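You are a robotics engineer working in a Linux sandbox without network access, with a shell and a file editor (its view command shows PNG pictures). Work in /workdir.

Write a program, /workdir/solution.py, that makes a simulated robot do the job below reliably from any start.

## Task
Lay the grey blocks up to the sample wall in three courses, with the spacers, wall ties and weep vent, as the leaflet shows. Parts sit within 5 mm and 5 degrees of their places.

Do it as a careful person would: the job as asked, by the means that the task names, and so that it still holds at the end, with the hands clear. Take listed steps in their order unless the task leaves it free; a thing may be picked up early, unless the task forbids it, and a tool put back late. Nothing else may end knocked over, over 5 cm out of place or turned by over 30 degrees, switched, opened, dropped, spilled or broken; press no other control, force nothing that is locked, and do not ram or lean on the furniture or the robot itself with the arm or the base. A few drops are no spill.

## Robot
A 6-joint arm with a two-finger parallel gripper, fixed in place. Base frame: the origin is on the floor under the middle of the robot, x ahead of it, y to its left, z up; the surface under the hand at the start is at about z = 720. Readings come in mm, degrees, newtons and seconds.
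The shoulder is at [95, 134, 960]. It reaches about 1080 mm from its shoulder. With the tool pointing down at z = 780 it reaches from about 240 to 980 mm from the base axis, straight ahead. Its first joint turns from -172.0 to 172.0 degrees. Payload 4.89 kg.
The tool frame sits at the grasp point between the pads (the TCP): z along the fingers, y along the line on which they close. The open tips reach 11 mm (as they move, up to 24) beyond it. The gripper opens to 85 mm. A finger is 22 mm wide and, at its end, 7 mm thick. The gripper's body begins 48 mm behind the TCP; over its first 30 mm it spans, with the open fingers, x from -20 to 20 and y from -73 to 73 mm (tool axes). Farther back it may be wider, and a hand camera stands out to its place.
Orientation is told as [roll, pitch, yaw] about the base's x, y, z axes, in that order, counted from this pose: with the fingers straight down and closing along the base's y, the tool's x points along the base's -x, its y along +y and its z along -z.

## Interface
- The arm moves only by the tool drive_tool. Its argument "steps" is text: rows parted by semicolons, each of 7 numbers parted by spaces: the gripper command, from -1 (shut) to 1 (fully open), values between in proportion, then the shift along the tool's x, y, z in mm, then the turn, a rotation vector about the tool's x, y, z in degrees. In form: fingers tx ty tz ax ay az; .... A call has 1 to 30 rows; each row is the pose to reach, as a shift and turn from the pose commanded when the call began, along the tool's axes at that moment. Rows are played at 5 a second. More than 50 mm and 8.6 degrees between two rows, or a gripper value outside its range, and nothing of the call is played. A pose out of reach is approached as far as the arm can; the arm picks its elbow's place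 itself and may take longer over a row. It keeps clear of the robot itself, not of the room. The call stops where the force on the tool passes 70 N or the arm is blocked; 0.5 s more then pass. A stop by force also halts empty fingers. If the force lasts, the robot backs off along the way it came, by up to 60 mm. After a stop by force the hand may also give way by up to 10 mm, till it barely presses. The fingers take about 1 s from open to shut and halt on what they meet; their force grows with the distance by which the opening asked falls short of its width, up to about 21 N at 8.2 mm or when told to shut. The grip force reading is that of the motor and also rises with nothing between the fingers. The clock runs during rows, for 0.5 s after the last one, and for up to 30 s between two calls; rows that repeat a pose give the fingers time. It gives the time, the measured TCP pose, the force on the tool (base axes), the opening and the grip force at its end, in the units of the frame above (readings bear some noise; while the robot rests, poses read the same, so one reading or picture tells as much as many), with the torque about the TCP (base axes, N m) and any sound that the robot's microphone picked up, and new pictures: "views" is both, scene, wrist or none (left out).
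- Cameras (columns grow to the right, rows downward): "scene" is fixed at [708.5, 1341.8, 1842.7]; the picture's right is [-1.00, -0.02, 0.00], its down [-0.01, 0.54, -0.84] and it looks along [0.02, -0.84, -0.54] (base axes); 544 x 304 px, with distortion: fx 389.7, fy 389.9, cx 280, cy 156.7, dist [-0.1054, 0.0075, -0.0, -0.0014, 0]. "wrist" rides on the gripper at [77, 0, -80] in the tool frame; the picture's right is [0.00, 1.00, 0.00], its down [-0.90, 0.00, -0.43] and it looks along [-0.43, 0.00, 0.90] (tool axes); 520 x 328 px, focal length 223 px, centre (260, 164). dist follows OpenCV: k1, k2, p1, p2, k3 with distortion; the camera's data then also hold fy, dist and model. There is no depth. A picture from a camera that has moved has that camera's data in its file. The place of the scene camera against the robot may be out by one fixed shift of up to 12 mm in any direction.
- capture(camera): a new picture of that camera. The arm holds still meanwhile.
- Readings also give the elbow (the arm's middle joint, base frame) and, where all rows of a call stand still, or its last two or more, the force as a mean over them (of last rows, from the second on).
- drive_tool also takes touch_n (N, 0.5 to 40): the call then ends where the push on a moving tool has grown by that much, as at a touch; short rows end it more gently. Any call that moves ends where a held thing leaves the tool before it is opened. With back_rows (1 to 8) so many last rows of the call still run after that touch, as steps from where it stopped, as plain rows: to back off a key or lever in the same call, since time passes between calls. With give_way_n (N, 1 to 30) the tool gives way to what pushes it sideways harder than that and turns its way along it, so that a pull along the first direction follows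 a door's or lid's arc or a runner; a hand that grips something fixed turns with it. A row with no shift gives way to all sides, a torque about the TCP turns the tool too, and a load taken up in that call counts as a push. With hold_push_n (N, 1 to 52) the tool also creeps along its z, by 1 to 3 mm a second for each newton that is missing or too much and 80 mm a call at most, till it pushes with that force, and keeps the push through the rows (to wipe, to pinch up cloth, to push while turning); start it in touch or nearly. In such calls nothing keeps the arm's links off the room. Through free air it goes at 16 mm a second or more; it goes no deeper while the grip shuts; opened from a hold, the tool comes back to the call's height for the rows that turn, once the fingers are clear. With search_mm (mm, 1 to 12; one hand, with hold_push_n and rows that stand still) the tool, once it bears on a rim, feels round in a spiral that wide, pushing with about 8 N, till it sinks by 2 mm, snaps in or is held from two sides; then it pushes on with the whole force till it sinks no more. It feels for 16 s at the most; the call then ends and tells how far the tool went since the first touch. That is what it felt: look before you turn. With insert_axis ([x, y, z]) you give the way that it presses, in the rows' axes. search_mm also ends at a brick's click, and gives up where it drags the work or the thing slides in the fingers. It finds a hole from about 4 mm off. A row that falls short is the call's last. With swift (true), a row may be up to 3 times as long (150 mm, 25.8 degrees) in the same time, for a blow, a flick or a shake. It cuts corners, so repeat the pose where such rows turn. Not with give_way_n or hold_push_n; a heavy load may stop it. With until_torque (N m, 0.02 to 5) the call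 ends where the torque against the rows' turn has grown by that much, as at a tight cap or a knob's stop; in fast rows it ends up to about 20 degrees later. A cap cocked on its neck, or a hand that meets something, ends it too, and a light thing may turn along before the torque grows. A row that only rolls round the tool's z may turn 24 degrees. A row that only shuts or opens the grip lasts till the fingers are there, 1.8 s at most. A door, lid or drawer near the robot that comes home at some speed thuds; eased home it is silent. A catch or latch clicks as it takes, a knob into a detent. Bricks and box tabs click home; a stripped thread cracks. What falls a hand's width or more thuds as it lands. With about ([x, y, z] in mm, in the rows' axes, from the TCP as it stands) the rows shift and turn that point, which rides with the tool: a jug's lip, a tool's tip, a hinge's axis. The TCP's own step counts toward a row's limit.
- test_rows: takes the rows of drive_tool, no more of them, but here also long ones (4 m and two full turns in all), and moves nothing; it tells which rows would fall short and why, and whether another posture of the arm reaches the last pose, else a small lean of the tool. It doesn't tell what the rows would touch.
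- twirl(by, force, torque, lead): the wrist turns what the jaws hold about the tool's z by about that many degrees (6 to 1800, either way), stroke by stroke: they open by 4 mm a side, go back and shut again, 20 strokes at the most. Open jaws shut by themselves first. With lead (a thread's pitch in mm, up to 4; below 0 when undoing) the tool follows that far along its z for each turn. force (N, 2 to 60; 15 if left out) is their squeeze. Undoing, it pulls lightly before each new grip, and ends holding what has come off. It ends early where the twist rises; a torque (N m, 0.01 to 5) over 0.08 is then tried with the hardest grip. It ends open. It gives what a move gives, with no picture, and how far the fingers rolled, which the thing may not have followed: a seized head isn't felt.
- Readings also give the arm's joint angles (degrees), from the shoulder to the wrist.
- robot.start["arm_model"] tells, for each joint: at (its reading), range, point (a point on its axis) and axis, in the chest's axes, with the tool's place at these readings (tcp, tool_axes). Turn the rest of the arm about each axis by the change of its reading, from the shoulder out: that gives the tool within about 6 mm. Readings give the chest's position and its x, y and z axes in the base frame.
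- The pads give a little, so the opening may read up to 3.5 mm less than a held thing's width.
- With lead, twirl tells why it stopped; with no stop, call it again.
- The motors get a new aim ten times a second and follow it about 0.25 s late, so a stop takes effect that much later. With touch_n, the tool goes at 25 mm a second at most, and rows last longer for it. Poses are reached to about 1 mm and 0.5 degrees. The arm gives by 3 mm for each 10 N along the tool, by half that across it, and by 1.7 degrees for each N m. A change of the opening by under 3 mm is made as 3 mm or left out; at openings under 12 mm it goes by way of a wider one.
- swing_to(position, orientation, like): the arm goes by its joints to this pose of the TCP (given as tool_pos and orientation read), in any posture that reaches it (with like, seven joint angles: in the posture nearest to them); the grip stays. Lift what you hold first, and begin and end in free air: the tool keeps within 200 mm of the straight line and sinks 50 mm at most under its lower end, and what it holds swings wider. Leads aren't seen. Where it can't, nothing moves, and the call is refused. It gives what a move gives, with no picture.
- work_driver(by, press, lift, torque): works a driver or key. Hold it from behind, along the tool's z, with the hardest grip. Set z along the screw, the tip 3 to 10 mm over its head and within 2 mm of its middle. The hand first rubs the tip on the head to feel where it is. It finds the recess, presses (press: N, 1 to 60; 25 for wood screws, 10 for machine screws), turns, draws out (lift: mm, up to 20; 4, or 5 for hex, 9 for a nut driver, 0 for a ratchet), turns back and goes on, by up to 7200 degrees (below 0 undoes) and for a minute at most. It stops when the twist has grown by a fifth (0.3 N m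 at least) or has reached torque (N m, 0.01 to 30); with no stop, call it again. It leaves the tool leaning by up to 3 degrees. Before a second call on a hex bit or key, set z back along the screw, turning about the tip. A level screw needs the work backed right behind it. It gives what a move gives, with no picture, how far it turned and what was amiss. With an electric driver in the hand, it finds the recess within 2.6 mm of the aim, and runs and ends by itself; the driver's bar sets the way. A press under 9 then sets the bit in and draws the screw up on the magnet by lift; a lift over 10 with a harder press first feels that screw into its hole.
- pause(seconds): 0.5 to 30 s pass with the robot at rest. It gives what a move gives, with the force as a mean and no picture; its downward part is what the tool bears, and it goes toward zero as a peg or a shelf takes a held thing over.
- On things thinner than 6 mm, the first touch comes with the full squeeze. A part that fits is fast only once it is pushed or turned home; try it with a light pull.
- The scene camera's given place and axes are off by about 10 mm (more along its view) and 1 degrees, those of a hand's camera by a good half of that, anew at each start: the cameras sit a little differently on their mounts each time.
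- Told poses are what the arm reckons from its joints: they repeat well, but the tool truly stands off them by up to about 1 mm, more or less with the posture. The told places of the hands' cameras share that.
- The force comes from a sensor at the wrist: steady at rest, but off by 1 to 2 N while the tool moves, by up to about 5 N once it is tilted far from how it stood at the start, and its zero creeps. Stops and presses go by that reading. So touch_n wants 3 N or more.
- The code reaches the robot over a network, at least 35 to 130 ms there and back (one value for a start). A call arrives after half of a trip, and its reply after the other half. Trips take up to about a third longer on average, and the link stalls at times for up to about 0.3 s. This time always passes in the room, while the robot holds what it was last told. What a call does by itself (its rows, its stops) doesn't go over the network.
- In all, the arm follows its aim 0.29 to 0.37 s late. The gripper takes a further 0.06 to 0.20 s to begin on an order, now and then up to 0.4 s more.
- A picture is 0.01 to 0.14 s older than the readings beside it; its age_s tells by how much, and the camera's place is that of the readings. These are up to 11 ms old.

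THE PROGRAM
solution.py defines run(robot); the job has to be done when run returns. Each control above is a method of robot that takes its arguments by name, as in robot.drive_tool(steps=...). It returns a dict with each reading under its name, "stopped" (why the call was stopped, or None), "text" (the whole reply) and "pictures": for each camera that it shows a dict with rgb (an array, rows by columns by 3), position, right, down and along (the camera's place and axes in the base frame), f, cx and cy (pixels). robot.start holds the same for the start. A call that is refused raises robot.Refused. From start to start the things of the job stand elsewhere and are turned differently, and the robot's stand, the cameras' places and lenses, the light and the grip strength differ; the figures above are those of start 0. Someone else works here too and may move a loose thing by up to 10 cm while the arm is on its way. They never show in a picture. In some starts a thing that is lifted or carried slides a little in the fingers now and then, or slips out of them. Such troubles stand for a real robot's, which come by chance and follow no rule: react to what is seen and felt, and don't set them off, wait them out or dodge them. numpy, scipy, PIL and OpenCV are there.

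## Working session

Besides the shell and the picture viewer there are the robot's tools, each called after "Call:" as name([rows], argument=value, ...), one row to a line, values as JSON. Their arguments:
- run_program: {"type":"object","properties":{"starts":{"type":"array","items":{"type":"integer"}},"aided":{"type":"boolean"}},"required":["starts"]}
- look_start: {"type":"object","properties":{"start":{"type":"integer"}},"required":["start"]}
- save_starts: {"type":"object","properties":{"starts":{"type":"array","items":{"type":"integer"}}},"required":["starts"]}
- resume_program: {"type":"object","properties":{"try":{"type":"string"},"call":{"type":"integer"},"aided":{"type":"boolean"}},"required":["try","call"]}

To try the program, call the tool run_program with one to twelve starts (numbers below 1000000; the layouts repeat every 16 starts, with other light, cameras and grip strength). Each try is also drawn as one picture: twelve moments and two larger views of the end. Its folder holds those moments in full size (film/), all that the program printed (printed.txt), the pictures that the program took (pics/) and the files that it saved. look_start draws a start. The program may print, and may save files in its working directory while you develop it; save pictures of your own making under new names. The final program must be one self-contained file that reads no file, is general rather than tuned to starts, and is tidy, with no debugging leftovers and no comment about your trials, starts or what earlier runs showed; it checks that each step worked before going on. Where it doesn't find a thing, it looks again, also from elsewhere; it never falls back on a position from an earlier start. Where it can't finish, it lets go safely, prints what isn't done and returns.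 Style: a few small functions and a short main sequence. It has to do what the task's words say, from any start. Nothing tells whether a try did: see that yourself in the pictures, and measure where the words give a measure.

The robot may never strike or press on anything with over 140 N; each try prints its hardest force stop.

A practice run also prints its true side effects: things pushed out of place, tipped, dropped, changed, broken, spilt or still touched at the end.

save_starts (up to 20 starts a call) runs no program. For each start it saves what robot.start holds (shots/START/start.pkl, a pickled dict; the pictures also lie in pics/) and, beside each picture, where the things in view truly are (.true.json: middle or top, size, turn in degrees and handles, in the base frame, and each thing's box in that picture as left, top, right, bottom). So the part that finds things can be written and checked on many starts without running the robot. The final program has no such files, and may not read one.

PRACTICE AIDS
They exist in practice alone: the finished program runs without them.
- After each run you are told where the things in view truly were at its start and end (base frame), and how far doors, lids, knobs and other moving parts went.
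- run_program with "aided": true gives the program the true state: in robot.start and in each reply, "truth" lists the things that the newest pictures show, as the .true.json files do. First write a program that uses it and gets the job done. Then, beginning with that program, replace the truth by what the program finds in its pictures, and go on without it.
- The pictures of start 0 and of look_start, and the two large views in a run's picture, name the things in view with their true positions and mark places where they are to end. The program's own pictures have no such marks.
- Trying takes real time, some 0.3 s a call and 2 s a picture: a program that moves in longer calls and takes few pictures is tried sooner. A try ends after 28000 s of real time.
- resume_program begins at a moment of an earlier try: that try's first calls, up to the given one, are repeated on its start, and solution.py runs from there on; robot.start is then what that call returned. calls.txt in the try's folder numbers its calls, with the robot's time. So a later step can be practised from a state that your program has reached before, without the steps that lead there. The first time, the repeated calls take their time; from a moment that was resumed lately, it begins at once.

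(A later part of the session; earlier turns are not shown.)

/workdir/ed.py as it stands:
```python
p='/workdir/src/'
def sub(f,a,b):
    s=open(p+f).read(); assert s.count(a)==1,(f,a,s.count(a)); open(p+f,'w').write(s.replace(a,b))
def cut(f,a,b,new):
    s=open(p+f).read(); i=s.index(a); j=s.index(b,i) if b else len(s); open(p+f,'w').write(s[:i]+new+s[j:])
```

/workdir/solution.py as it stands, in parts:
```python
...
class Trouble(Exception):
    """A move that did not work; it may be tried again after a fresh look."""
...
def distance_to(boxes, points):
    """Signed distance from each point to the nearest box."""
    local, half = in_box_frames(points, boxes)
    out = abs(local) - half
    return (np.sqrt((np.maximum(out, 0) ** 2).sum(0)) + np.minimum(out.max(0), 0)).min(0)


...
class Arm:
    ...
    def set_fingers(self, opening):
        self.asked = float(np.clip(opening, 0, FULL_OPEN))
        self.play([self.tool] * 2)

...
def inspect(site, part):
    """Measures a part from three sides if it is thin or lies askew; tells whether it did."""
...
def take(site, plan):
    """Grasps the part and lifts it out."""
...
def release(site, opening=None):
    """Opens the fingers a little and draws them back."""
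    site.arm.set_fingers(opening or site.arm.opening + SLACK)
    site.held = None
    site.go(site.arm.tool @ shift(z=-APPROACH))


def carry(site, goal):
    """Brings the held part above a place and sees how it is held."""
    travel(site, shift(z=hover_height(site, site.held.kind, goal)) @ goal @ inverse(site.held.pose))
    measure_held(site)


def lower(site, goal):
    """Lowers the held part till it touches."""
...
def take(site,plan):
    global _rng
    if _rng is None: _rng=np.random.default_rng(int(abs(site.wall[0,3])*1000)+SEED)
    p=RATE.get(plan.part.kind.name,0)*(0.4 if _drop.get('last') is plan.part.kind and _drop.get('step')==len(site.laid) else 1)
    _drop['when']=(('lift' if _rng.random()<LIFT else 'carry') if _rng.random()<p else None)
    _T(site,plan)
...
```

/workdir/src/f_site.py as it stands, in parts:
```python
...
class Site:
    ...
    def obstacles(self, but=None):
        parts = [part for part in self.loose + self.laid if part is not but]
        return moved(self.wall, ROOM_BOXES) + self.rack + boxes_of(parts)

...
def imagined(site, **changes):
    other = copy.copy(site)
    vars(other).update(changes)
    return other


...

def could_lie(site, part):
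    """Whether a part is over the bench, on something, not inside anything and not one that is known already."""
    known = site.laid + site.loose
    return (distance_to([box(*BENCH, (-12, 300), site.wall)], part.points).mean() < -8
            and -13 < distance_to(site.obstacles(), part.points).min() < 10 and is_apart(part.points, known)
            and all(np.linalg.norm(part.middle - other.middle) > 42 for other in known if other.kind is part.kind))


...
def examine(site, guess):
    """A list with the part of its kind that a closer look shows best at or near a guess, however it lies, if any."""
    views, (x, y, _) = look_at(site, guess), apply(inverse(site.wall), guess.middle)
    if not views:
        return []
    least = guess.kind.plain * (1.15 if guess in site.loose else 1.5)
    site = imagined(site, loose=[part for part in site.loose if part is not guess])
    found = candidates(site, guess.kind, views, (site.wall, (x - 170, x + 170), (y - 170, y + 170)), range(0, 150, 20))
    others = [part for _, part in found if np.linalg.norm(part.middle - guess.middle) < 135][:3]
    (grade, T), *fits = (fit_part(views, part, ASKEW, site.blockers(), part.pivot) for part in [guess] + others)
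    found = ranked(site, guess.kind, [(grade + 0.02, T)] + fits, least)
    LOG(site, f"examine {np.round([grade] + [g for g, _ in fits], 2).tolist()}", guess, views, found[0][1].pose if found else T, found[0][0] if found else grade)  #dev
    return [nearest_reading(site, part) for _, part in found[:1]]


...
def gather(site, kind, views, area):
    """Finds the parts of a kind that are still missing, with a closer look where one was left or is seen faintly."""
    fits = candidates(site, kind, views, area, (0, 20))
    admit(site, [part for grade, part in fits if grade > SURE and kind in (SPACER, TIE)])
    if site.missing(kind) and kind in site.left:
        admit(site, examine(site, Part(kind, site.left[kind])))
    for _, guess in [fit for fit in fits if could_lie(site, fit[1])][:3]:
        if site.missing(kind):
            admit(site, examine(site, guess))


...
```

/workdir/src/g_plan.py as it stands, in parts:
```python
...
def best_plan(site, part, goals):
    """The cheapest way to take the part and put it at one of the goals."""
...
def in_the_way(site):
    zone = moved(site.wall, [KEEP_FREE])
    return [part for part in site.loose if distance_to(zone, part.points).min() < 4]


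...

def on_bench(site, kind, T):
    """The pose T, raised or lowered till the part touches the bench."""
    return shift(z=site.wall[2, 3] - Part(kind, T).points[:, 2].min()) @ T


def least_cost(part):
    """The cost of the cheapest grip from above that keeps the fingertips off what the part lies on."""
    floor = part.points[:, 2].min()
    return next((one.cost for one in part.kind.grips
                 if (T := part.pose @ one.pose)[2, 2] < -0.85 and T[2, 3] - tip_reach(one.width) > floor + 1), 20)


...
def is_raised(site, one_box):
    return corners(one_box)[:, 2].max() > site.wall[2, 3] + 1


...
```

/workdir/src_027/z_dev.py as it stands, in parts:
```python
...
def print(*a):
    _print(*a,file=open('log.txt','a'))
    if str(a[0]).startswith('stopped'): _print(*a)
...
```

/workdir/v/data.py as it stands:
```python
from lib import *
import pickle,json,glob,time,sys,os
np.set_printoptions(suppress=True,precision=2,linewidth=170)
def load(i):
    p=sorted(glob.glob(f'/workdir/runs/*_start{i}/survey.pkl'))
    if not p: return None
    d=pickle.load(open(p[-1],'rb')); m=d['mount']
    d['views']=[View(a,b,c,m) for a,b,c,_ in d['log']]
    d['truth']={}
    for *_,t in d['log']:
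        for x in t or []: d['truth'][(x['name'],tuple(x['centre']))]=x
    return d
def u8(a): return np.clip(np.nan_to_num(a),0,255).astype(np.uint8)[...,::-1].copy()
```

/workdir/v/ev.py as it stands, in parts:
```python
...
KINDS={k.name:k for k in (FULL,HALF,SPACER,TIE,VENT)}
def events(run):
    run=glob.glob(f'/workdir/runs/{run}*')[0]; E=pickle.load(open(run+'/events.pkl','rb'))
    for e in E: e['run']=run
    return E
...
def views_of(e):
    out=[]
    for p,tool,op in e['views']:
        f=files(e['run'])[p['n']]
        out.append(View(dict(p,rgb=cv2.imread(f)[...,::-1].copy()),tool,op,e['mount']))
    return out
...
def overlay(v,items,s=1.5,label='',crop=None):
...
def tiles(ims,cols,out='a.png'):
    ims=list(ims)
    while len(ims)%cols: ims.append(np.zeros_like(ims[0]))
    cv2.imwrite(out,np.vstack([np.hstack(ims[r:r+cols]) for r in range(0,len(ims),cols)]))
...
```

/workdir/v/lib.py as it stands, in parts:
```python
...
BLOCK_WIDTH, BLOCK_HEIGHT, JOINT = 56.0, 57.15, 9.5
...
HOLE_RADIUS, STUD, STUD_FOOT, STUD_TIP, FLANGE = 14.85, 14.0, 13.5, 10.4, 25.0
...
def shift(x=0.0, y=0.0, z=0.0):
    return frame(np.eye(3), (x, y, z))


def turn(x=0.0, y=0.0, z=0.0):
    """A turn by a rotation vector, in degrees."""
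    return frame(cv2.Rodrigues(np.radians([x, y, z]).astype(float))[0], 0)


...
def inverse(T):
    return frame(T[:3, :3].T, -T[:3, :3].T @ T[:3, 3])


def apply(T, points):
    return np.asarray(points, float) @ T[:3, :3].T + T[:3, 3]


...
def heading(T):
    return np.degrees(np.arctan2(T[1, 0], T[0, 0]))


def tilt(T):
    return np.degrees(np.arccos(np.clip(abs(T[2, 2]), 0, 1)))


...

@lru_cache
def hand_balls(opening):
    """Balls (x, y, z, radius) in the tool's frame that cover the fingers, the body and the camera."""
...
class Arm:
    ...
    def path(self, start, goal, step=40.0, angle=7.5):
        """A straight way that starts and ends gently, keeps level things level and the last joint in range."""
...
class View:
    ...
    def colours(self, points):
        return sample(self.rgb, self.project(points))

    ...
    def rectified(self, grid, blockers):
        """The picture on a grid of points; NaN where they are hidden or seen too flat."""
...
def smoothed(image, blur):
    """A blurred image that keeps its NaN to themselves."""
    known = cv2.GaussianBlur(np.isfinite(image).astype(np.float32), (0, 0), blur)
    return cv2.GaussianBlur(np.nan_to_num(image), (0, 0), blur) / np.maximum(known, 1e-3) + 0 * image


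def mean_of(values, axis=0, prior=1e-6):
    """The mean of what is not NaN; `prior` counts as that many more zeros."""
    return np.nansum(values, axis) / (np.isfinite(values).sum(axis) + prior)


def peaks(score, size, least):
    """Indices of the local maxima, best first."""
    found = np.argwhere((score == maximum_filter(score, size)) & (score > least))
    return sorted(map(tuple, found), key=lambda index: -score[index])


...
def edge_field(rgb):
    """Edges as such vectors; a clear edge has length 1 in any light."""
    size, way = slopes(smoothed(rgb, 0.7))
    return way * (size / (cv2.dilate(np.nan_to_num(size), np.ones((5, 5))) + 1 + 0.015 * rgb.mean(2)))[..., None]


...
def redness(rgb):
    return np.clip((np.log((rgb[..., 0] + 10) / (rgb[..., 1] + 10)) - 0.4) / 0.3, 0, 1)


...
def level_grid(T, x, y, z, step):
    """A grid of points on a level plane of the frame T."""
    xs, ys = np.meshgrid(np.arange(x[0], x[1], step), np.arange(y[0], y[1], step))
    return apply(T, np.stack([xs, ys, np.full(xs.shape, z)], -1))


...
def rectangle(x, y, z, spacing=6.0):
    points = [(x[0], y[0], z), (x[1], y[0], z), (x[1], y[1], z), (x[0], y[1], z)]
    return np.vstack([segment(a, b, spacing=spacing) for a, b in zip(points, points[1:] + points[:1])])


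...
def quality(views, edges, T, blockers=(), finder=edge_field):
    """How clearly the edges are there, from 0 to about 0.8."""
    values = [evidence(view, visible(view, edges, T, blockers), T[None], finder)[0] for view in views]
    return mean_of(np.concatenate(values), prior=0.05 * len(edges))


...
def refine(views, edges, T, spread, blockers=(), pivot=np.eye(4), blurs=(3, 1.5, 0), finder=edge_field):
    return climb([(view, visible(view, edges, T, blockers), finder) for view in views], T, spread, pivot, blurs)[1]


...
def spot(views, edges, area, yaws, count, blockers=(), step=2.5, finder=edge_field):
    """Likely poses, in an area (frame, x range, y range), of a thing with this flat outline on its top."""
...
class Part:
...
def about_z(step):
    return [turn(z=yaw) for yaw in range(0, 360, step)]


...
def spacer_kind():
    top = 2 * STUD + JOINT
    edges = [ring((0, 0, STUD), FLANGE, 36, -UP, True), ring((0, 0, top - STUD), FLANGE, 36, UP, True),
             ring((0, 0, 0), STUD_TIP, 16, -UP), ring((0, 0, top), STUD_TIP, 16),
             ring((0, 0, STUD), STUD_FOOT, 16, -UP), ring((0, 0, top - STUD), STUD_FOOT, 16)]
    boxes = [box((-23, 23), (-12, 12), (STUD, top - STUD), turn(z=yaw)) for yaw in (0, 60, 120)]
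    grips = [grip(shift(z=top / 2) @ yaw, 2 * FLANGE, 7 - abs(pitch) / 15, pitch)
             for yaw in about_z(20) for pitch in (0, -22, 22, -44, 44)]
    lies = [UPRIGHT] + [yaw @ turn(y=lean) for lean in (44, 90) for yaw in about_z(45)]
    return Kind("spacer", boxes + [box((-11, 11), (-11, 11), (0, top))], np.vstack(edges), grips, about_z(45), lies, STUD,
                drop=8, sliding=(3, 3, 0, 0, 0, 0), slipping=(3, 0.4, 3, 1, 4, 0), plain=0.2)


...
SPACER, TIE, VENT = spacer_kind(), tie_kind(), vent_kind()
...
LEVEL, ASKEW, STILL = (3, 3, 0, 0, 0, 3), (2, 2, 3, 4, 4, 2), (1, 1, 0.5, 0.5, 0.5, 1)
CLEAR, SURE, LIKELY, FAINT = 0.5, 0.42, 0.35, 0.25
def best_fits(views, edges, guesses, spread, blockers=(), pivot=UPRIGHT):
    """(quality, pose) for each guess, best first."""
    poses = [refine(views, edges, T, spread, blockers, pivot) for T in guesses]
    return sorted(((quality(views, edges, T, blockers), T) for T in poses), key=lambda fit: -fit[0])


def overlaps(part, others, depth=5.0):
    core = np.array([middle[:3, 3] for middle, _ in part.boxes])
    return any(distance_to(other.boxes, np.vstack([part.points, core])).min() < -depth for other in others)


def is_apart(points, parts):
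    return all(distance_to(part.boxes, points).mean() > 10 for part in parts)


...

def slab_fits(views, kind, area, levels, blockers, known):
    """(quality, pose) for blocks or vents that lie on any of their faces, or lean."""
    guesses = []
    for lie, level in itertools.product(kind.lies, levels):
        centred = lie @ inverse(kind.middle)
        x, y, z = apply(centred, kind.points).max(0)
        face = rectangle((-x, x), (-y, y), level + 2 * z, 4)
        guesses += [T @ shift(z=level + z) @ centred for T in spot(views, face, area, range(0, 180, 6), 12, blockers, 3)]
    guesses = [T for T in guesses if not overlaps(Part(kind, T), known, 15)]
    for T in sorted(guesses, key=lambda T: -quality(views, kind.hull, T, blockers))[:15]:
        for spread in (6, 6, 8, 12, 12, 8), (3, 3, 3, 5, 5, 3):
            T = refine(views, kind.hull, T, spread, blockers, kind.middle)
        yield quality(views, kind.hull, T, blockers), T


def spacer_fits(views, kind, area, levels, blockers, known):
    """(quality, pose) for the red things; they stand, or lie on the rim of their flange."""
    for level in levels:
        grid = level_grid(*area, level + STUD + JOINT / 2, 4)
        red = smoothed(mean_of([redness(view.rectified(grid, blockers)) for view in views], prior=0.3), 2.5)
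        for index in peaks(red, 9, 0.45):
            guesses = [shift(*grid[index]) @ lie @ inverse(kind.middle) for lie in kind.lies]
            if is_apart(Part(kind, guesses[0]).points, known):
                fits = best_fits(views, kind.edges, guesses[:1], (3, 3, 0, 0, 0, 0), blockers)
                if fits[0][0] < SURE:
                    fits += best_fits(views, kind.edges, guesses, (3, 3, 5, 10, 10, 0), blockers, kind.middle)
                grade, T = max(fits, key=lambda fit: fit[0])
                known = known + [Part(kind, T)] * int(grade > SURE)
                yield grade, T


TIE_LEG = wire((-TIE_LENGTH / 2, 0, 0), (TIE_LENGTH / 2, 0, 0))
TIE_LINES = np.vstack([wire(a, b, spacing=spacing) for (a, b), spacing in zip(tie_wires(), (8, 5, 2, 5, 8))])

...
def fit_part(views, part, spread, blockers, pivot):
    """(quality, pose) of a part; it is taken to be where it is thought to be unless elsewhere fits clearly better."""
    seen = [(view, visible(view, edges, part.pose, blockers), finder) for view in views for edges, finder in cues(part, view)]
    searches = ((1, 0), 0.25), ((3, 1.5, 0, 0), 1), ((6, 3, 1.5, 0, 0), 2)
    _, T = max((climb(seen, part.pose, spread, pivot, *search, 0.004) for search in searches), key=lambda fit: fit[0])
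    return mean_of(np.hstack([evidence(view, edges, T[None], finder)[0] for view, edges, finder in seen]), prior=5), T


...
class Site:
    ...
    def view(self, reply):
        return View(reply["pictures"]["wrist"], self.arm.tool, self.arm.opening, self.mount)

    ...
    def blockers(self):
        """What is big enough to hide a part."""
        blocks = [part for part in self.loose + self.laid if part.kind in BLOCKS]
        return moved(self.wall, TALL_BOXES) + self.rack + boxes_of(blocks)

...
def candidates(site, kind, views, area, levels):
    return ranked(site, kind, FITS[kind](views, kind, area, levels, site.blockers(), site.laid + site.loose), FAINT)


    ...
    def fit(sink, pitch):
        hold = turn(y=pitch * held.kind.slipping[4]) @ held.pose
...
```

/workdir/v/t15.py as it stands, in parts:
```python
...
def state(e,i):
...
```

```bash
cd /workdir && python3 v/lg.py 028 | sed 's/ ERR.*//' | grep -v "dropped on purpose" | cut -c1-150
```

```text
== 028_start65 [846 t1823] 
   [44 t90] examine [0.49, 0.49] tie q0.51 at 346.1 331.5 31.0 | -0.7 -14.7 152.8 d -1.3 -0.2 -0.8 -0.9 -0.4 0.2
   [44] survey B(-414,-
   [44 t90] plan set aside spacer [ 20. -51.   0.] cost 8.1 open 76 tilt 0 to [  90. -170.    0.]
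   64 confirm block q0.38 at -446.6 -123.8 0.0 | 0.0 0.0 5.0 d -0.1 0.0 0.0 0.0 0.0 0.1
   68 held block q0.39 at -102.2 0.3 70.0 | -0.0 -0.6 0.2 d 0.4 0.4 0.3 -0.2 -0.7 0.1
   85 held block q0.4 at 102.5 -0.5 71.3 | 0.0 0.4 -179.1 d -0.6 -0.6 0.2 0.1 0.5 0.7
   [99 t193] examine [0.49, 0.49, 0.3] vent q0.51 at 289.7 99.9 4.1 | 0.2 -0.0 89.9 d -0.4 0.3 -0.4 0.2 0.0 -0.1
   INJECT now vent [190. -83. 116.]
   [135 t282] examine [0.08, 0.27, 0.19] vent q0.08 at 189.5 -83.3 82.6 | 1.8 -0.7 90.6 d -0.5 0.2 -2.0 1.7 -0.6 0.6
   [141 t303] examine [0.2, 0.19] vent q0.20 at -177.7 107.4 5.7 | 89.7 -3.7 -0.3 d -0.9 2.9 -1.4 4.1 0.3 5.3
   [148 t328] examine [0.23, 0.27, 0.22] vent q0.23 at 149.8 73.0 17.8 | 101.5 1.1 90.2 d 2.1 5.2 0.2 4.9 0.1 4.6
   [154 t344] examine [0.12, 0.43, 0.17, 0.17] vent q0.12 at 158.0 -113.9 -0.6 | 88.6 -2.7 179.4 d 0.1 2.1 0.1 0.6 0.3 4.4
   [154] survey B(-414,
   [160 t375] is_laid vent q0.22 at -3.5 4.7 8.0 | -0.5 -0.2 90.7 d -1.3 3.0 -0.0 -0.5 -0.2 0.7
   looking again: no vent is to be seen
   [186 t436] examine [0.08, 0.28] vent q0.08 at 189.3 -83.4 83.6 | 2.0 -2.6 90.5 d -0.7 0.4 -0.9 1.8 -2.5 0.5
   [192 t453] examine [0.19, 0.45] vent q0.19 at 132.6 -73.4 17.7 | 101.9 -1.6 91.0 d -2.0 -1.9 -0.1 -3.1 1.4 1.2
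   [198 t469] examine [0.19, 0.19] vent q0.19 at -180.5 -70.6 8.3 | 91.7 5.8 90.5 d -0.6 -0.3 0.5 0.1 0.4 3.1
   [205 t493] examine [0.26, 0.23, 0.25, 0.19] vent q0.26 at 149.1 64.6 12.2 | 96.0 5.8 89.1 d -2.3 -1.5 -0.4 2.1 -2.7 3.8
   [211 t520] examine [0.47, 0.47] tie q0.49 at 346.1 331.7 30.8 | -0.2 -14.7 152.8 d -1.4 0.7 0.3 -0.2 -1.0 0.8
   [211] survey B(-414,
   [218 t542] is_laid vent q0.21 at 1.5 4.7 7.3 | 0.7 0.3 89.6 d -1.3 -2.0 -0.7 0.7 0.3 -0.4
   looking again: no vent is to be seen
   [244 t602] examine [0.09, 0.28, 0.21, 0.15] vent q0.09 at 189.4 -81.0 82.7 | 2.0 -1.3 90.5 d 1.8 0.4 -1.9 1.8 -1.1 0.4
   [250 t619] examine [0.44, 0.44] vent q0.46 at 189.7 -82.5 0.6 | -0.2 -0.2 90.5 d -0.1 -0.5 -0.1 -0.3 0.4 0.2
   [256 t649] examine [0.48, 0.48] tie q0.50 at 345.6 332.2 30.4 | -0.4 -14.0 152.6 d -0.1 -1.3 -2.2 -0.4 1.4 -1.0
   [256] survey B(-414,
   [262 t668] examine [0.42, 0.41] vent q0.44 at 189.8 -82.7 0.8 | -0.2 0.2 90.3 d -0.2 -0.1 0.2 0.1 0.4 -0.2
   264 confirm vent q0.32 at 190.1 -82.0 0.8 | -0.2 0.2 90.1 d 0.7 -0.3 0.0 0.0 0.0 -0.3
   267 confirm vent q0.38 at 189.3 -83.9 0.8 | -0.2 0.2 91.4 d -1.9 0.8 -0.0 -0.0 -0.0 1.4
   279 confirm vent q0.4 at -1.1 3.8 7.2 | 0.0 0.0 88.9 d -2.2 0.6 -0.8 0.0 0.0 -1.1
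   [353 t832] examine [0.48, 0.48] tie q0.50 at 346.3 331.8 30.5 | -0.2 -14.8 152.8 d -0.8 0.1 0.3 0.3 -0.7 0.2
   363 held tie q0.4 at -101.6 94.8 119.4 | 0.6 -2.9 89.7 d -0.2 0.1 -1.3 0.6 -3.1 -0.0
   [377 t882] examine [0.58, 0.58] tie q0.60 at 452.6 94.3 35.1 | 0.4 0.2 -26.4 d 0.4 0.3 -1.4 0.9 0.5 0.0
   [377 t882] plan lay tie [453.  94.  35.] cost 12.7 open 46 tilt 0 to [102.  95.  68.]
   403 held block q0.46 at -0.2 1.3 104.4 | -0.0 0.9 0.1 d -0.9 0.7 -3.9 0.1 1.0 -0.1
   INJECT now half block [  24. -142.  137.]
   [441] survey B(-414,
   INJECT lift half block [  25. -141.   88.]
   [470] survey B(-414,
   looking again: stopped in row 7: the held thing left the tool; the commanded pose is now the measured one
   [498] survey B(-414,
   INJECT now spacer [ 218. -121.  102.]
   [583] survey B(-414,
   INJECT now spacer [ 14. -79. 153.]
   [631] survey B(-414,
   [637 t1400] examine [0.34, 0.34] spacer q0.36 at 257.1 -51.9 7.0 | -26.3 36.6 22.1 d -1.3 -0.3 -1.3 -1.0 2.6 -0.6
   [660 t1441] examine [0.27, 0.35] spacer q0.35 at -45.8 -134.9 34.4 | 178.9 43.7 -41.4 d -2.1 3.4 41.0 128.4 106.4 -9.1
   looking again: the spacer cannot be taken where it lies
   [680] survey B(-414,
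   [686 t1498] examine [0.26, 0.27] spacer q0.28 at -62.2 -119.0 1.7 | -26.8 8.4 -124.5 d 0.4 0.1 1.2 2.6 -2.5 -0.4
   692 confirm spacer q0.2 at -58.9 -120.7 1.7 | -26.8 8.4 -124.5 d -0.1 3.9 2.0 0.0 0.0 0.0
   looking again: the spacer is not where it was
   [714] survey B(-414,
   looking again: the spacer cannot be taken where it lies
   [734] survey B(-414,
   [740 t1624] examine [0.36, 0.36] spacer q0.38 at -65.6 -118.2 7.0 | 23.7 37.9 -4.1 d 0.4 -0.3 -0.7 -0.4 0.4 -1.9
   [763 t1663] examine [0.62, 0.62] tie q0.64 at 494.5 151.3 35.4 | 0.1 -0.3 90.0 d -0.2 -0.2 0.3 0.2 -0.4 -0.0
   INJECT now block [-308.  -64.  153.]
   [811] survey B(-308,
   min q {'spacer': 0.2, 'block': 0.38, 'vent': 0.32, 'tie': 0.38, 'half block': 0.43}
== 028_start69 stopped: the
   [38] survey B(-395,-
   [38 t59] plan set aside spacer [-37. -52.   0.] cost 8.0 open 76 tilt 0 to [-120. -170.    0.]
   [53 t112] plan set aside spacer [168. -50.   0.] cost 8.3 open 76 tilt 0 to [ -90. -110.    0.]
   INJECT lift spacer [169. -52.  90.]
   [84] survey B(-396,-
   [84 t169] plan slide block [-308.  235.    0.] cost 17.9 open 85 tilt 24 to [-330.  190.    0.]
   94 confirm block q0.61 at -328.6 194.6 0.0 | 0.0 0.0 168.3 d -0.3 -4.8 0.0 0.0 0.0 0.9
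   [135 t288] examine [0.54, 0.54, 0.38, 0.36] vent q0.56 at 290.1 99.3 3.6 | 0.1 -0.2 89.9 d -0.6 -0.4 -0.8 0.1 -0.1 -0.3
   INJECT now vent [106. -69. 116.]
   [171 t379] examine [0.06, 0.56, 0.25] vent q0.56 at 102.9 -91.0 -0.4 | 0.2 0.3 92.5 d -22.9 3.8 -84.6 0.3 0.7 2.6
   [171] survey B(-372,
   [177 t408] examine [0.58, 0.58] vent q0.60 at 102.8 -90.6 -0.3 | 0.1 0.0 92.7 d 0.4 0.0 0.1 -0.2 -0.2 0.2
   INJECT now vent [ 24. -57. 115.]
   [213 t495] examine [0.01] vent q0.01 at 24.9 -57.9 84.1 | 3.0 3.0 90.0 d -0.9 -0.6 0.2 2.8 3.1 -0.5
   [219 t512] examine [0.28, 0.36, 0.33] vent q0.28 at 375.5 102.1 27.5 | 84.7 2.9 -3.6 d -0.4 -0.1 -0.5 -2.5 -0.8 1.8
   [225 t530] examine [0.24, 0.34, 0.35, 0.3] vent q0.24 at 276.8 95.2 19.3 | 81.2 8.7 86.3 d 0.3 0.4 0.5 -2.1 -0.5 0.2
   [231 t548] examine [0.15, 0.34, 0.35, 0.3] vent q0.15 at 475.1 131.0 39.0 | 72.0 -5.3 -2.0 d 4.0 0.0 -1.2 0.5 -0.9 -3.7
   [231] survey B(-395,
   [237 t579] is_laid vent q0.27 at 1.2 5.4 6.2 | 0.4 0.1 90.1 d -0.6 -1.0 -1.8 0.4 0.1 0.1
   looking again: no vent is to be seen
   [263 t646] examine [0.01] vent q0.01 at 24.4 -58.6 83.7 | 2.5 5.1 89.7 d -1.5 -0.0 -0.3 2.3 5.2 -0.8
   [269 t664] examine [0.32, 0.38, 0.31, 0.35] vent q0.32 at 372.3 108.1 34.5 | 91.3 3.7 -0.2 d 0.4 0.3 1.5 -2.2 -1.9 1.3
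   [275 t682] examine [0.19] vent q0.19 at -360.7 24.9 15.1 | 13.2 -17.2 2.4 d -2.0 1.5 -0.1 -2.6 3.5 -0.0
   [281 t699] examine [0.24, 0.37, 0.35, 0.31] vent q0.24 at 477.1 138.1 27.7 | 76.4 -0.7 0.1 d 0.1 -0.2 0.2 -0.2 0.4 -0.8
   [281] survey B(-395,
   [287 t730] is_laid vent q0.25 at 1.6 5.3 6.2 | 0.1 0.1 90.5 d -0.7 -1.4 -1.8 0.1 0.1 0.5
   looking again: no vent is to be seen
   [313 t794] examine [0.01, 0.19] vent q0.01 at 25.2 -59.3 85.0 | 2.9 4.3 90.0 d -2.3 -0.9 1.1 2.7 4.5 -0.5
   [319 t814] examine [0.19, 0.3, 0.2] vent q0.19 at -178.1 109.4 4.8 | 87.9 -3.3 0.2 d -0.5 1.9 -2.5 2.2 0.7 4.5
   [326 t835] examine [0.35, 0.33, 0.34, 0.17] vent q0.35 at 278.2 99.3 13.9 | 73.1 -0.8 89.6 d 0.2 -0.1 0.8 -0.7 -0.4 0.8
   [332 t854] examine [0.13] vent q0.13 at -324.0 8.0 32.4 | -9.7 -38.2 21.4 d -2.4 -2.2 0.4 -2.9 2.7 3.8
   [332] survey B(-372,
   [338 t882] is_laid vent q0.26 at 1.0 5.4 5.6 | 0.8 0.3 89.7 d -0.6 -0.9 -2.4 0.8 0.3 -0.3
   looking again: no vent is to be seen
   [364 t949] examine [-0.0] vent q-0.00 at 24.9 -59.9 83.5 | 3.2 2.9 90.6 d -2.9 -0.6 -0.5 3.0 3.1 0.1
   [370 t966] examine [0.25, 0.36, 0.3] vent q0.25 at 476.1 132.7 37.5 | 96.7 2.9 1.6 d 3.9 -2.2 -3.1 -0.1 -2.2 -0.7
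   [376 t988] examine [0.23, 0.23] vent q0.23 at -177.1 43.4 11.4 | 91.4 4.4 179.9 d -1.0 2.8 1.8 -0.0 1.0 -0.8
   [383 t1007] examine [0.1, 0.12] vent q0.10 at 77.9 -178.9 43.8 | 111.8 7.8 87.0 d -2.2 2.4 -1.5 1.9 0.6 1.4
   [383] survey B(-395,
   [389 t1038] is_laid vent q0.26 at 0.9 5.2 5.7 | 0.7 0.4 90.2 d -0.8 -0.7 -2.3 0.7 0.4 0.2
   looking again: no vent is to be seen
   [415 t1104] examine [0.02] vent q0.02 at 21.8 -58.4 86.8 | 6.3 4.8 90.7 d -1.3 2.6 2.9 6.1 4.9 -0.0
   [421 t1124] examine [0.2, 0.24] vent q0.20 at -178.0 106.1 8.0 | 90.2 -7.2 0.1 d -0.4 1.5 -1.6 2.8 -0.1 3.3
   [428 t1145] examine [0.25, 0.33, 0.36, 0.31] vent q0.25 at 276.9 94.7 19.4 | 81.4 8.8 86.7 d 0.9 -2.4 0.8 -3.7 1.1 -0.1
   [434 t1163] examine [0.22, 0.35, 0.32, 0.34] vent q0.22 at 477.3 137.4 28.9 | 73.4 -4.1 -1.6 d 1.1 -0.0 -0.2 2.1 2.2 -3.3
   [434] survey B(-395,
   [440 t1193] is_laid vent q0.26 at 1.5 5.3 5.9 | 0.4 0.1 89.7 d -0.7 -1.3 -2.1 0.4 0.1 -0.3
   looking again: no vent is to be seen
   [466 t1260] examine [0.0] vent q0.00 at 24.2 -57.8 83.8 | 3.1 2.1 89.6 d -0.7 0.1 -0.1 3.0 2.2 -0.9
   [472 t1279] examine [0.21, 0.31, 0.26, 0.19] vent q0.21 at -178.1 109.1 5.3 | 90.2 -2.1 0.1 d -0.1 1.6 -3.8 1.4 0.1 3.5
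   [478 t1297] examine [0.2] vent q0.20 at -361.7 24.7 35.1 | 15.4 -27.4 1.9 d 1.8 3.0 -0.5 2.8 -3.2 -0.3
   [484 t1314] examine [0.17] vent q0.17 at 83.2 -184.6 39.7 | 113.6 10.6 90.5 d -5.8 -0.6 2.0 2.1 1.2 2.6
   [484] survey B(-372,
   [490 t1342] is_laid vent q0.27 at 1.3 5.1 5.9 | 0.3 0.2 90.1 d -0.9 -1.2 -2.1 0.3 0.2 0.1
   looking again: no vent is to be seen
   [516 t1407] examine [0.01] vent q0.01 at 24.6 -58.8 83.7 | 3.3 3.6 89.9 d -1.7 -0.2 -0.2 3.1 3.8 -0.6
   [522 t1425] examine [0.24, 0.35, 0.33, 0.35] vent q0.24 at 277.1 94.8 19.0 | 80.5 8.4 86.6 d 0.1 -1.0 0.6 -2.6 1.2 -0.8
   [528 t1442] examine [0.15, 0.36, 0.33, 0.33] vent q0.15 at 475.3 130.9 39.6 | 70.8 -5.5 -2.7 d 3.1 0.1 -1.0 -0.3 1.1 -4.7
   [534 t1462] examine [0.21, 0.25] vent q0.21 at -178.1 44.8 5.7 | 90.0 3.4 -179.9 d 0.0 -1.8 3.6 -0.5 0.6 0.2
   [534] survey B(-395,
   [541 t1494] is_laid vent q0.27 at 1.2 5.7 6.2 | 0.6 0.1 90.1 d -0.3 -1.0 -1.8 0.6 0.1 0.1
   looking again: no vent is to be seen
   [567 t1559] examine [0.01] vent q0.01 at 23.9 -58.9 84.8 | 3.1 4.4 88.4 d -1.9 0.4 0.9 2.9 4.5 -2.1
   [573 t1576] examine [0.24, 0.37, 0.32, 0.29] vent q0.24 at 374.2 155.8 26.9 | 86.9 5.4 0.9 d -0.1 -2.2 -1.2 -4.5 -1.0 -0.1 ER
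   [579 t1596] examine [0.26] vent q0.26 at -362.9 -5.0 22.0 | -0.4 -24.5 3.0 d 1.2 -0.4 -2.2 5.2 -3.8 3.2
   [585 t1615] examine [0.19, 0.26] vent q0.19 at -177.9 105.8 8.9 | 90.6 -7.7 -0.2 d -0.4 2.8 -1.3 4.3 -0.2 3.0
   [585] survey B(-395,
   [592 t1646] is_laid vent q0.27 at 1.3 5.3 7.2 | 0.5 -0.0 89.8 d -0.7 -1.1 -0.8 0.5 -0.0 -0.2
   looking again: no vent is to be seen
   [618 t1713] examine [0.0] vent q0.00 at 22.6 -57.9 83.7 | 4.9 3.1 90.3 d -0.9 1.8 -0.2 4.7 3.3 -0.3
   [624 t1732] examine [0.19, 0.35, 0.2] vent q0.19 at -178.0 105.7 4.4 | 89.6 -1.4 -0.2 d -0.4 -0.1 0.9 1.0 0.5 2.7
   [630 t1750] examine [0.2, 0.24] vent q0.20 at -360.5 -3.8 37.6 | -15.6 -23.0 4.3 d -2.5 -5.1 0.7 -6.4 3.8 -1.1
   [636 t1767] examine [0.2, 0.13] vent q0.20 at 76.8 -188.9 13.1 | 78.7 12.4 89.5 d -4.2 1.1 0.5 -0.7 -0.2 2.4
   [636] survey B(-372,
   [642 t1797] is_laid vent q0.24 at 1.8 5.6 5.9 | 0.1 0.2 89.8 d -0.4 -1.6 -2.1 0.1 0.2 -0.2
   looking again: no vent is to be seen
   [668 t1864] examine [-0.02] vent q-0.02 at 24.1 -58.4 83.3 | 3.4 2.6 89.6 d -1.4 0.2 -0.6 3.2 2.8 -1.0
   [674 t1881] examine [0.26, 0.37, 0.3, 0.33] vent q0.26 at 477.5 137.1 30.1 | 80.0 -1.2 -0.6 d -1.0 2.4 2.2 2.5 3.5 1.1
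   [680 t1899] examine [0.25, 0.37, 0.36, 0.33] vent q0.25 at 277.3 94.5 17.3 | 78.5 5.4 87.1 d 0.2 -2.5 0.7 -5.2 0.2 2.9
   [686 t1921] examine [0.22, 0.23] vent q0.22 at -177.0 41.6 10.8 | 89.9 4.0 180.0 d -1.3 1.6 1.7 0.5 1.1 2.0
   [686] survey B(-395,
   [693 t1954] is_laid vent q0.26 at 1.4 5.3 6.4 | 0.4 0.2 90.1 d -0.7 -1.2 -1.6 0.4 0.2 0.1
   looking again: no vent is to be seen
   stopped: the vent could not be laid; not laid: vent, spacer, spacer, spacer, spacer, tie, tie, block, half block, half block,
   min q {'spacer': 0.29, 'block': 0.42, 'vent': 0.53}
```

```bash
cd /workdir/v && cat > t37.py <<'EOF'
from ev import *
E=events('028_start65'); ims=[]
for n in (135,250,686):
    e=[e for e in E if e['n']==n and e['part']][0]; k=KINDS[e['part'][0]]
    for v in views_of(e): ims.append(overlay(v,[(k.edges,e['T'],(255,0,255))],1.0,f"{n} {e['grade']:.2f}"))
    print(n,[(t['name'],apply(inverse(e['wall']),t['centre']).round().tolist(),t.get('tilt')) for t in e['truth'] if 'vent' in t['name'] or 'spacer' in t['name'] and n==686])
tiles(ims,3)
EOF
python3 t37.py
```

```text
135 []
250 []
686 [('joint spacer', [153.0, 0.0, 70.0], 0), ('joint spacer', [-51.0, -0.0, 137.0], 0), ('joint spacer', [-152.0, 0.0, 70.0], 0), ('joint spacer', [-152.0, -1.0, 137.0], 0), ('joint spacer', [-56.0, -128.0, 21.0], 137), ('joint spacer', [51.0, -1.0, 70.0], 0), ('joint spacer', [-51.0, -1.0, 70.0], 0), ('joint spacer', [51.0, -1.0, 137.0], 180)]
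```

View /workdir/v/a.png

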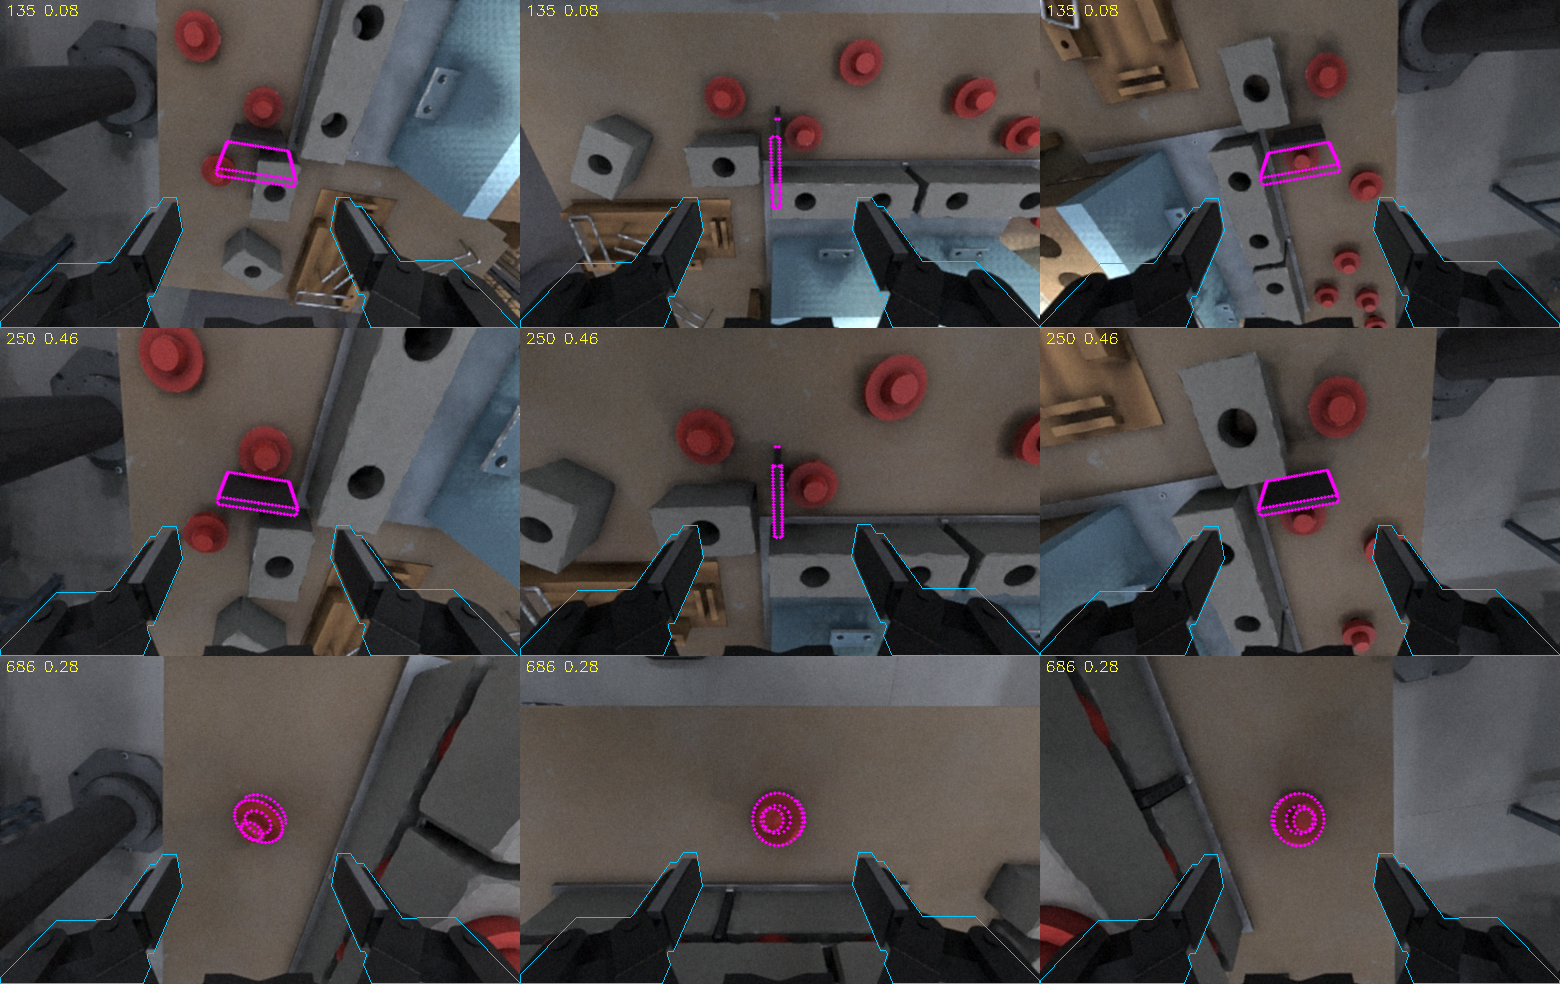

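```bash
cd /workdir/v && cat > t38.py <<'EOF'
from ev import *
# darkness of the vent against the picture's median, over many runs
for run in sorted(glob.glob('/workdir/runs/02[1678]*')):
    name=os.path.basename(run)
    for e in events(name):
        if e['part'] and e['part'][0]=='vent' and len(e['views'])>1 and e['grade']>0.44:
            out=[]
            for v in views_of(e):
                P=apply(e['T'],[(x,0,z) for x in range(-25,26,10) for z in (25,35,45,55)]); g=v.colours(P).mean(1)
                out.append(np.nanpercentile(g,75)/np.nanmedian(v.rgb))
            print(name,e['n'],np.round(out,2),round(float(np.nanmedian(v.rgb)))); break
EOF
python3 t38.py
```

```text
021_start48 149 [0.37 0.49 0.27] 65
021_start49 94 [0.39 0.6  0.29] 119
021_start50 159 [0.41 0.58 0.29] 116
021_start51 152 [0.42 0.54 0.42] 74
021_start52 108 [0.4  0.56 0.37] 84
021_start55 100 [0.41 0.53 0.42] 84
021_start57 78 [0.42 0.56 0.32] 69
021_start59 150 [0.38 0.58 0.25] 67
021_start61 118 [0.4  0.49 0.22] 61
021_start62 110 [0.38 0.49 0.2 ] 72
021_start63 151 [0.41 0.55 0.4 ] 72
026_start48 111 [0.38 0.5  0.25] 60
026_start50 129 [0.41 0.59 0.27] 103
026_start51 135 [0.43 0.56 0.42] 73
026_start58 103 [0.43 0.54 0.29] 82
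027_start48 109 [0.37 0.49 0.25] 57
027_start51 133 [0.43 0.57 0.42] 75
028_start65 99 [0.4  0.59 0.29] 74
028_start69 135 [0.43 0.57 0.32] 76
```

```bash
cd /workdir && python3 - <<'EOF'
from ed import *
sub('c_view.py','''@lru_cache
def wire_field(''','''def dark_field(rgb):
    """The outlines of black things alone."""
    grey = smoothed(rgb.mean(2), 0.5)
    usual = np.median(np.append(grey[np.isfinite(grey)], 1))
    return edge_field(np.dstack([40 * np.clip(grey / usual, 0.4, 0.7)] * 2))


@lru_cache
def wire_field(''')
cut('e_find.py','def slab_fits(','TIE_LEG =','''def slab_fits(views, kind, area, levels, blockers, known):
    """(quality, pose) for blocks or vents that lie on any of their faces, or lean."""
    guesses, finder = [], dark_field if kind is VENT else edge_field
    for lie, level in itertools.product(kind.lies, levels):
        centred = lie @ inverse(kind.middle)
        x, y, z = apply(centred, kind.points).max(0)
        face = rectangle((-x, x), (-y, y), level + 2 * z, 4)
        spots = spot(views, face, area, range(0, 180, 6), 12, blockers, 3, finder)
        guesses += [T @ shift(z=level + z) @ centred for T in spots]
    guesses = [T for T in guesses if not overlaps(Part(kind, T), known, 15)]
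    for T in sorted(guesses, key=lambda T: -quality(views, kind.hull, T, blockers, finder))[:15]:
        for spread in (6, 6, 8, 12, 12, 8), (3, 3, 3, 5, 5, 3):
            T = refine(views, kind.hull, T, spread, blockers, kind.middle, finder=finder)
        yield quality(views, kind.hull, T, blockers, finder), T


def spacer_fits(views, kind, area, levels, blockers, known):
    """(quality, pose) for the red things; they stand, lean on a stud or lie on the rim of their flange."""
    for level in levels:
        grid = level_grid(*area, level + STUD + JOINT / 2, 4)
        red = smoothed(mean_of([redness(view.rectified(grid, blockers)) for view in views], prior=0.3), 2.5)
        for index in peaks(red, 9, 0.45):
            standing, *lying = (Part(kind, shift(*grid[index]) @ lie @ inverse(kind.middle)) for lie in kind.lies)
            if is_apart(standing.points, known):
                fits = best_fits(views, kind.edges, [standing.pose], (3, 3, 0, 0, 0, 0), blockers)
                for part in lying if fits[0][0] < SURE else ():
                    fits += best_fits(views, kind.edges, [part.pose], (4, 4, 3, 1, 1, 15), blockers, part.pivot)
                grade, T = max(fits, key=lambda fit: fit[0])
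                known = known + [Part(kind, T)] * int(grade > SURE)
                yield grade, T


''')
sub('d_things.py','''[yaw @ turn(y=lean) for lean in (44, 90) for yaw in about_z(45)]''','''[yaw @ turn(y=lean) for lean in (43, 88) for yaw in about_z(45)]''')
EOF
./build.sh dev; cd v; cat > t39.py <<'EOF'
from t15 import *
import lib
def fmt(s,p): L=inverse(s.wall)@p.pose; return f"{apply(inverse(s.wall),p.middle).round().astype(int).tolist()}t{np.degrees(np.arccos(L[2,2])):.0f}a{np.degrees(np.arctan2(L[1,2],L[0,2])) if p.kind is SPACER else heading(L):.0f}"
kind=KINDS[sys.argv[1]]
for a in sys.argv[2:]:
    run,_,ns=a.partition(':'); i=int(run.split('start')[-1])%16; E=events(run)
    for n in map(int,ns.split(',')):
        e=[e for e in E if e['n']==n and len(e['views'])>1]; e=e[0] if e[0]['part'] and e[0]['part'][0]==kind.name and not os.environ.get('SV') else e[-1]
        s=state(e,i if i!=12 else 0); V=views_of(e); t=time.time(); s.loose=[p for p in s.loose if p.kind is not kind or tilt(p.pose)<3 and kind is SPACER]
        if e['part']:
            x,y,_=apply(inverse(s.wall),Part(kind,e['part'][1]).middle); C=candidates(s,kind,V,(s.wall,(x-170,x+170),(y-170,y+170)),range(0,150,20))[:3]
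            print(run,n,'close',[(round(float(g),2),fmt(s,p),(lambda f:(round(float(f[0]),2),fmt(s,Part(kind,f[1]))))(fit_part(V,p,ASKEW,s.blockers(),p.pivot))) for g,p in C],f'{time.time()-t:.0f}s',flush=True)
        else:
            C=candidates(s,kind,V,(s.wall,(-590,590),(-260,440)),(0,20))[:4]; print(run,n,'survey',[(round(float(g),2),fmt(s,p)) for g,p in C],f'{time.time()-t:.0f}s',flush=True)
EOF
export OMP_NUM_THREADS=1; (python3 t39.py spacer 028_start65:631,637,660,680,686,714,734,740 > o1.txt 2>&1 &) ; python3 t39.py vent 028_start65:135,154,186,192,244,250 028_start69:171,219,225;  SV=1 python3 t39.py vent 028_start65:154,211,256 028_start69:171,231; cat o1.txt
```

```text
1593 ../solution.py
028_start65 135 close [(0.27, '[191, -82, 24]t1a90', (0.37, '[190, -83, 31]t1a90'))] 4s
028_start65 154 close [(0.34, '[190, -82, 31]t1a90', (0.43, '[190, -83, 32]t0a90'))] 4s
028_start65 186 close [(0.26, '[192, -82, 23]t1a90', (0.24, '[193, -83, 23]t2a91')), (0.25, '[354, 71, 38]t96a91', (0.26, '[355, 73, 39]t95a92'))] 4s
028_start65 192 close [(0.35, '[190, -83, 31]t1a91', (0.45, '[189, -83, 32]t0a90')), (0.27, '[352, 72, 30]t93a95', (0.25, '[354, 75, 29]t95a95'))] 5s
028_start65 244 close [(0.27, '[192, -82, 23]t1a90', (0.26, '[192, -81, 23]t0a90'))] 4s
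028_start65 250 close [(0.36, '[369, 32, 26]t43a-162', (0.33, '[369, 32, 27]t43a-162')), (0.34, '[190, -82, 32]t1a91', (0.44, '[190, -83, 32]t0a91'))] 4s
028_start69 171 close [(0.49, '[103, -91, 29]t0a92', (0.56, '[103, -91, 31]t0a93'))] 4s
028_start69 219 close [(0.28, '[255, 94, 13]t89a90', (0.28, '[255, 95, 14]t88a90'))] 4s
028_start69 225 close [] 3s
028_start65 154 survey [(0.32, '[190, -83, 33]t1a90')] 10s
028_start65 211 survey [(0.33, '[190, -83, 33]t2a89')] 8s
028_start65 256 survey [(0.36, '[189, -82, 32]t1a89')] 10s
028_start69 171 survey [(0.49, '[103, -91, 31]t0a93')] 9s
028_start69 231 survey [] 9s
028_start65 631 survey [(0.51, '[-55, -127, 20]t44a-41'), (0.45, '[264, -40, 21]t43a60')] 7s
028_start65 637 close [(0.45, '[263, -40, 21]t44a61', (0.34, '[263, -40, 21]t44a61'))] 3s
028_start65 660 close [(0.52, '[-56, -127, 21]t44a-40', (0.35, '[-56, -127, 21]t44a-40'))] 3s
028_start65 680 survey [(0.53, '[-55, -126, 21]t42a-42')] 4s
028_start65 686 close [(0.51, '[-55, -127, 20]t44a-40', (0.36, '[-56, -127, 20]t44a-40'))] 3s
028_start65 714 survey [(0.47, '[-55, -126, 21]t43a-40')] 4s
028_start65 734 survey [(0.5, '[-56, -126, 21]t43a-41')] 4s
028_start65 740 close [(0.51, '[-56, -127, 21]t44a-40', (0.36, '[-56, -127, 21]t44a-40'))] 3s
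```

```bash
cd /workdir && python3 - <<'EOF'
from ed import *
sub('f_site.py','''    least = guess.kind.plain * (1.15 if guess in site.loose else 1.5)
''','''    least = min(guess.kind.plain * (1.15 if guess in site.loose else 1.5), 0.39)
''')
sub('f_site.py','''examine(site, Part(kind, site.left[kind])))''','''examine(site, Part(kind, on_bench(site, kind, site.left[kind]))))''')
s=open('src/g_plan.py').read(); a=s.index('def on_bench('); b=s.index('def least_cost(')
f=s[a:b]; open('src/g_plan.py','w').write(s[:a]+s[b:])
sub('f_site.py','def could_lie(',f+'def could_lie(')
EOF
cat > v/inject2.py <<'EOF'

# ---- practice only: tips parts over, to try the recovery
_A=advance; _done=set()
def advance(site,kind,goal):
    step=len(site.laid)
    if step in TIPS and step not in _done and not in_the_way(site):
        _done.add(step); rest=TIPS[step]
        for part in [p for p in site.loose if p.kind is kind]:
            room=imagined(site,loose=[p for p in site.loose if p is not part])
            goals=[]
            for x,y in sorted(itertools.product(range(-420,440,40),range(-130,140,40)),key=lambda s:-min(distance_to([b for b in room.obstacles() if is_raised(site,b)],apply(site.wall,[(*s,28)]))[0],95)+abs(s[0])/50)[:10]:
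                goals+=[on_bench(site,kind,site.wall@shift(x,y)@yaw@turn(z=20)@rest@inverse(kind.middle)) for yaw in about_z(90)]
            plan=best_plan(site,part,goals)
            if plan.part:
                if inspect(site,part): plan=best_plan(site,part,goals)
                take(site,plan); carry(site,plan.goal); lower(site,plan.goal); site.arm.set_fingers(85); release(site); site.left[kind]=plan.goal
                print('INJECT tip',kind.name,apply(inverse(site.wall),Part(kind,plan.goal).middle).round()); raise Trouble('dropped on purpose')
        print('INJECT none',kind.name)
    if step>=LAST: raise SystemExit
    return _A(site,kind,goal)
_R=_run
def _run(robot):
    try: _R(robot)
    except SystemExit: pass
EOF
./build.sh dev; cp solution.py /tmp/base.py; echo "LAST,TIPS=12,{0:turn(x=62),2:turn(x=40),7:turn(x=75),10:turn(x=-62),11:turn(y=62)}" >> solution.py; cat v/inject2.py >> solution.py; python3 -m py_compile solution.py
```

```text
1593 ../solution.py
```

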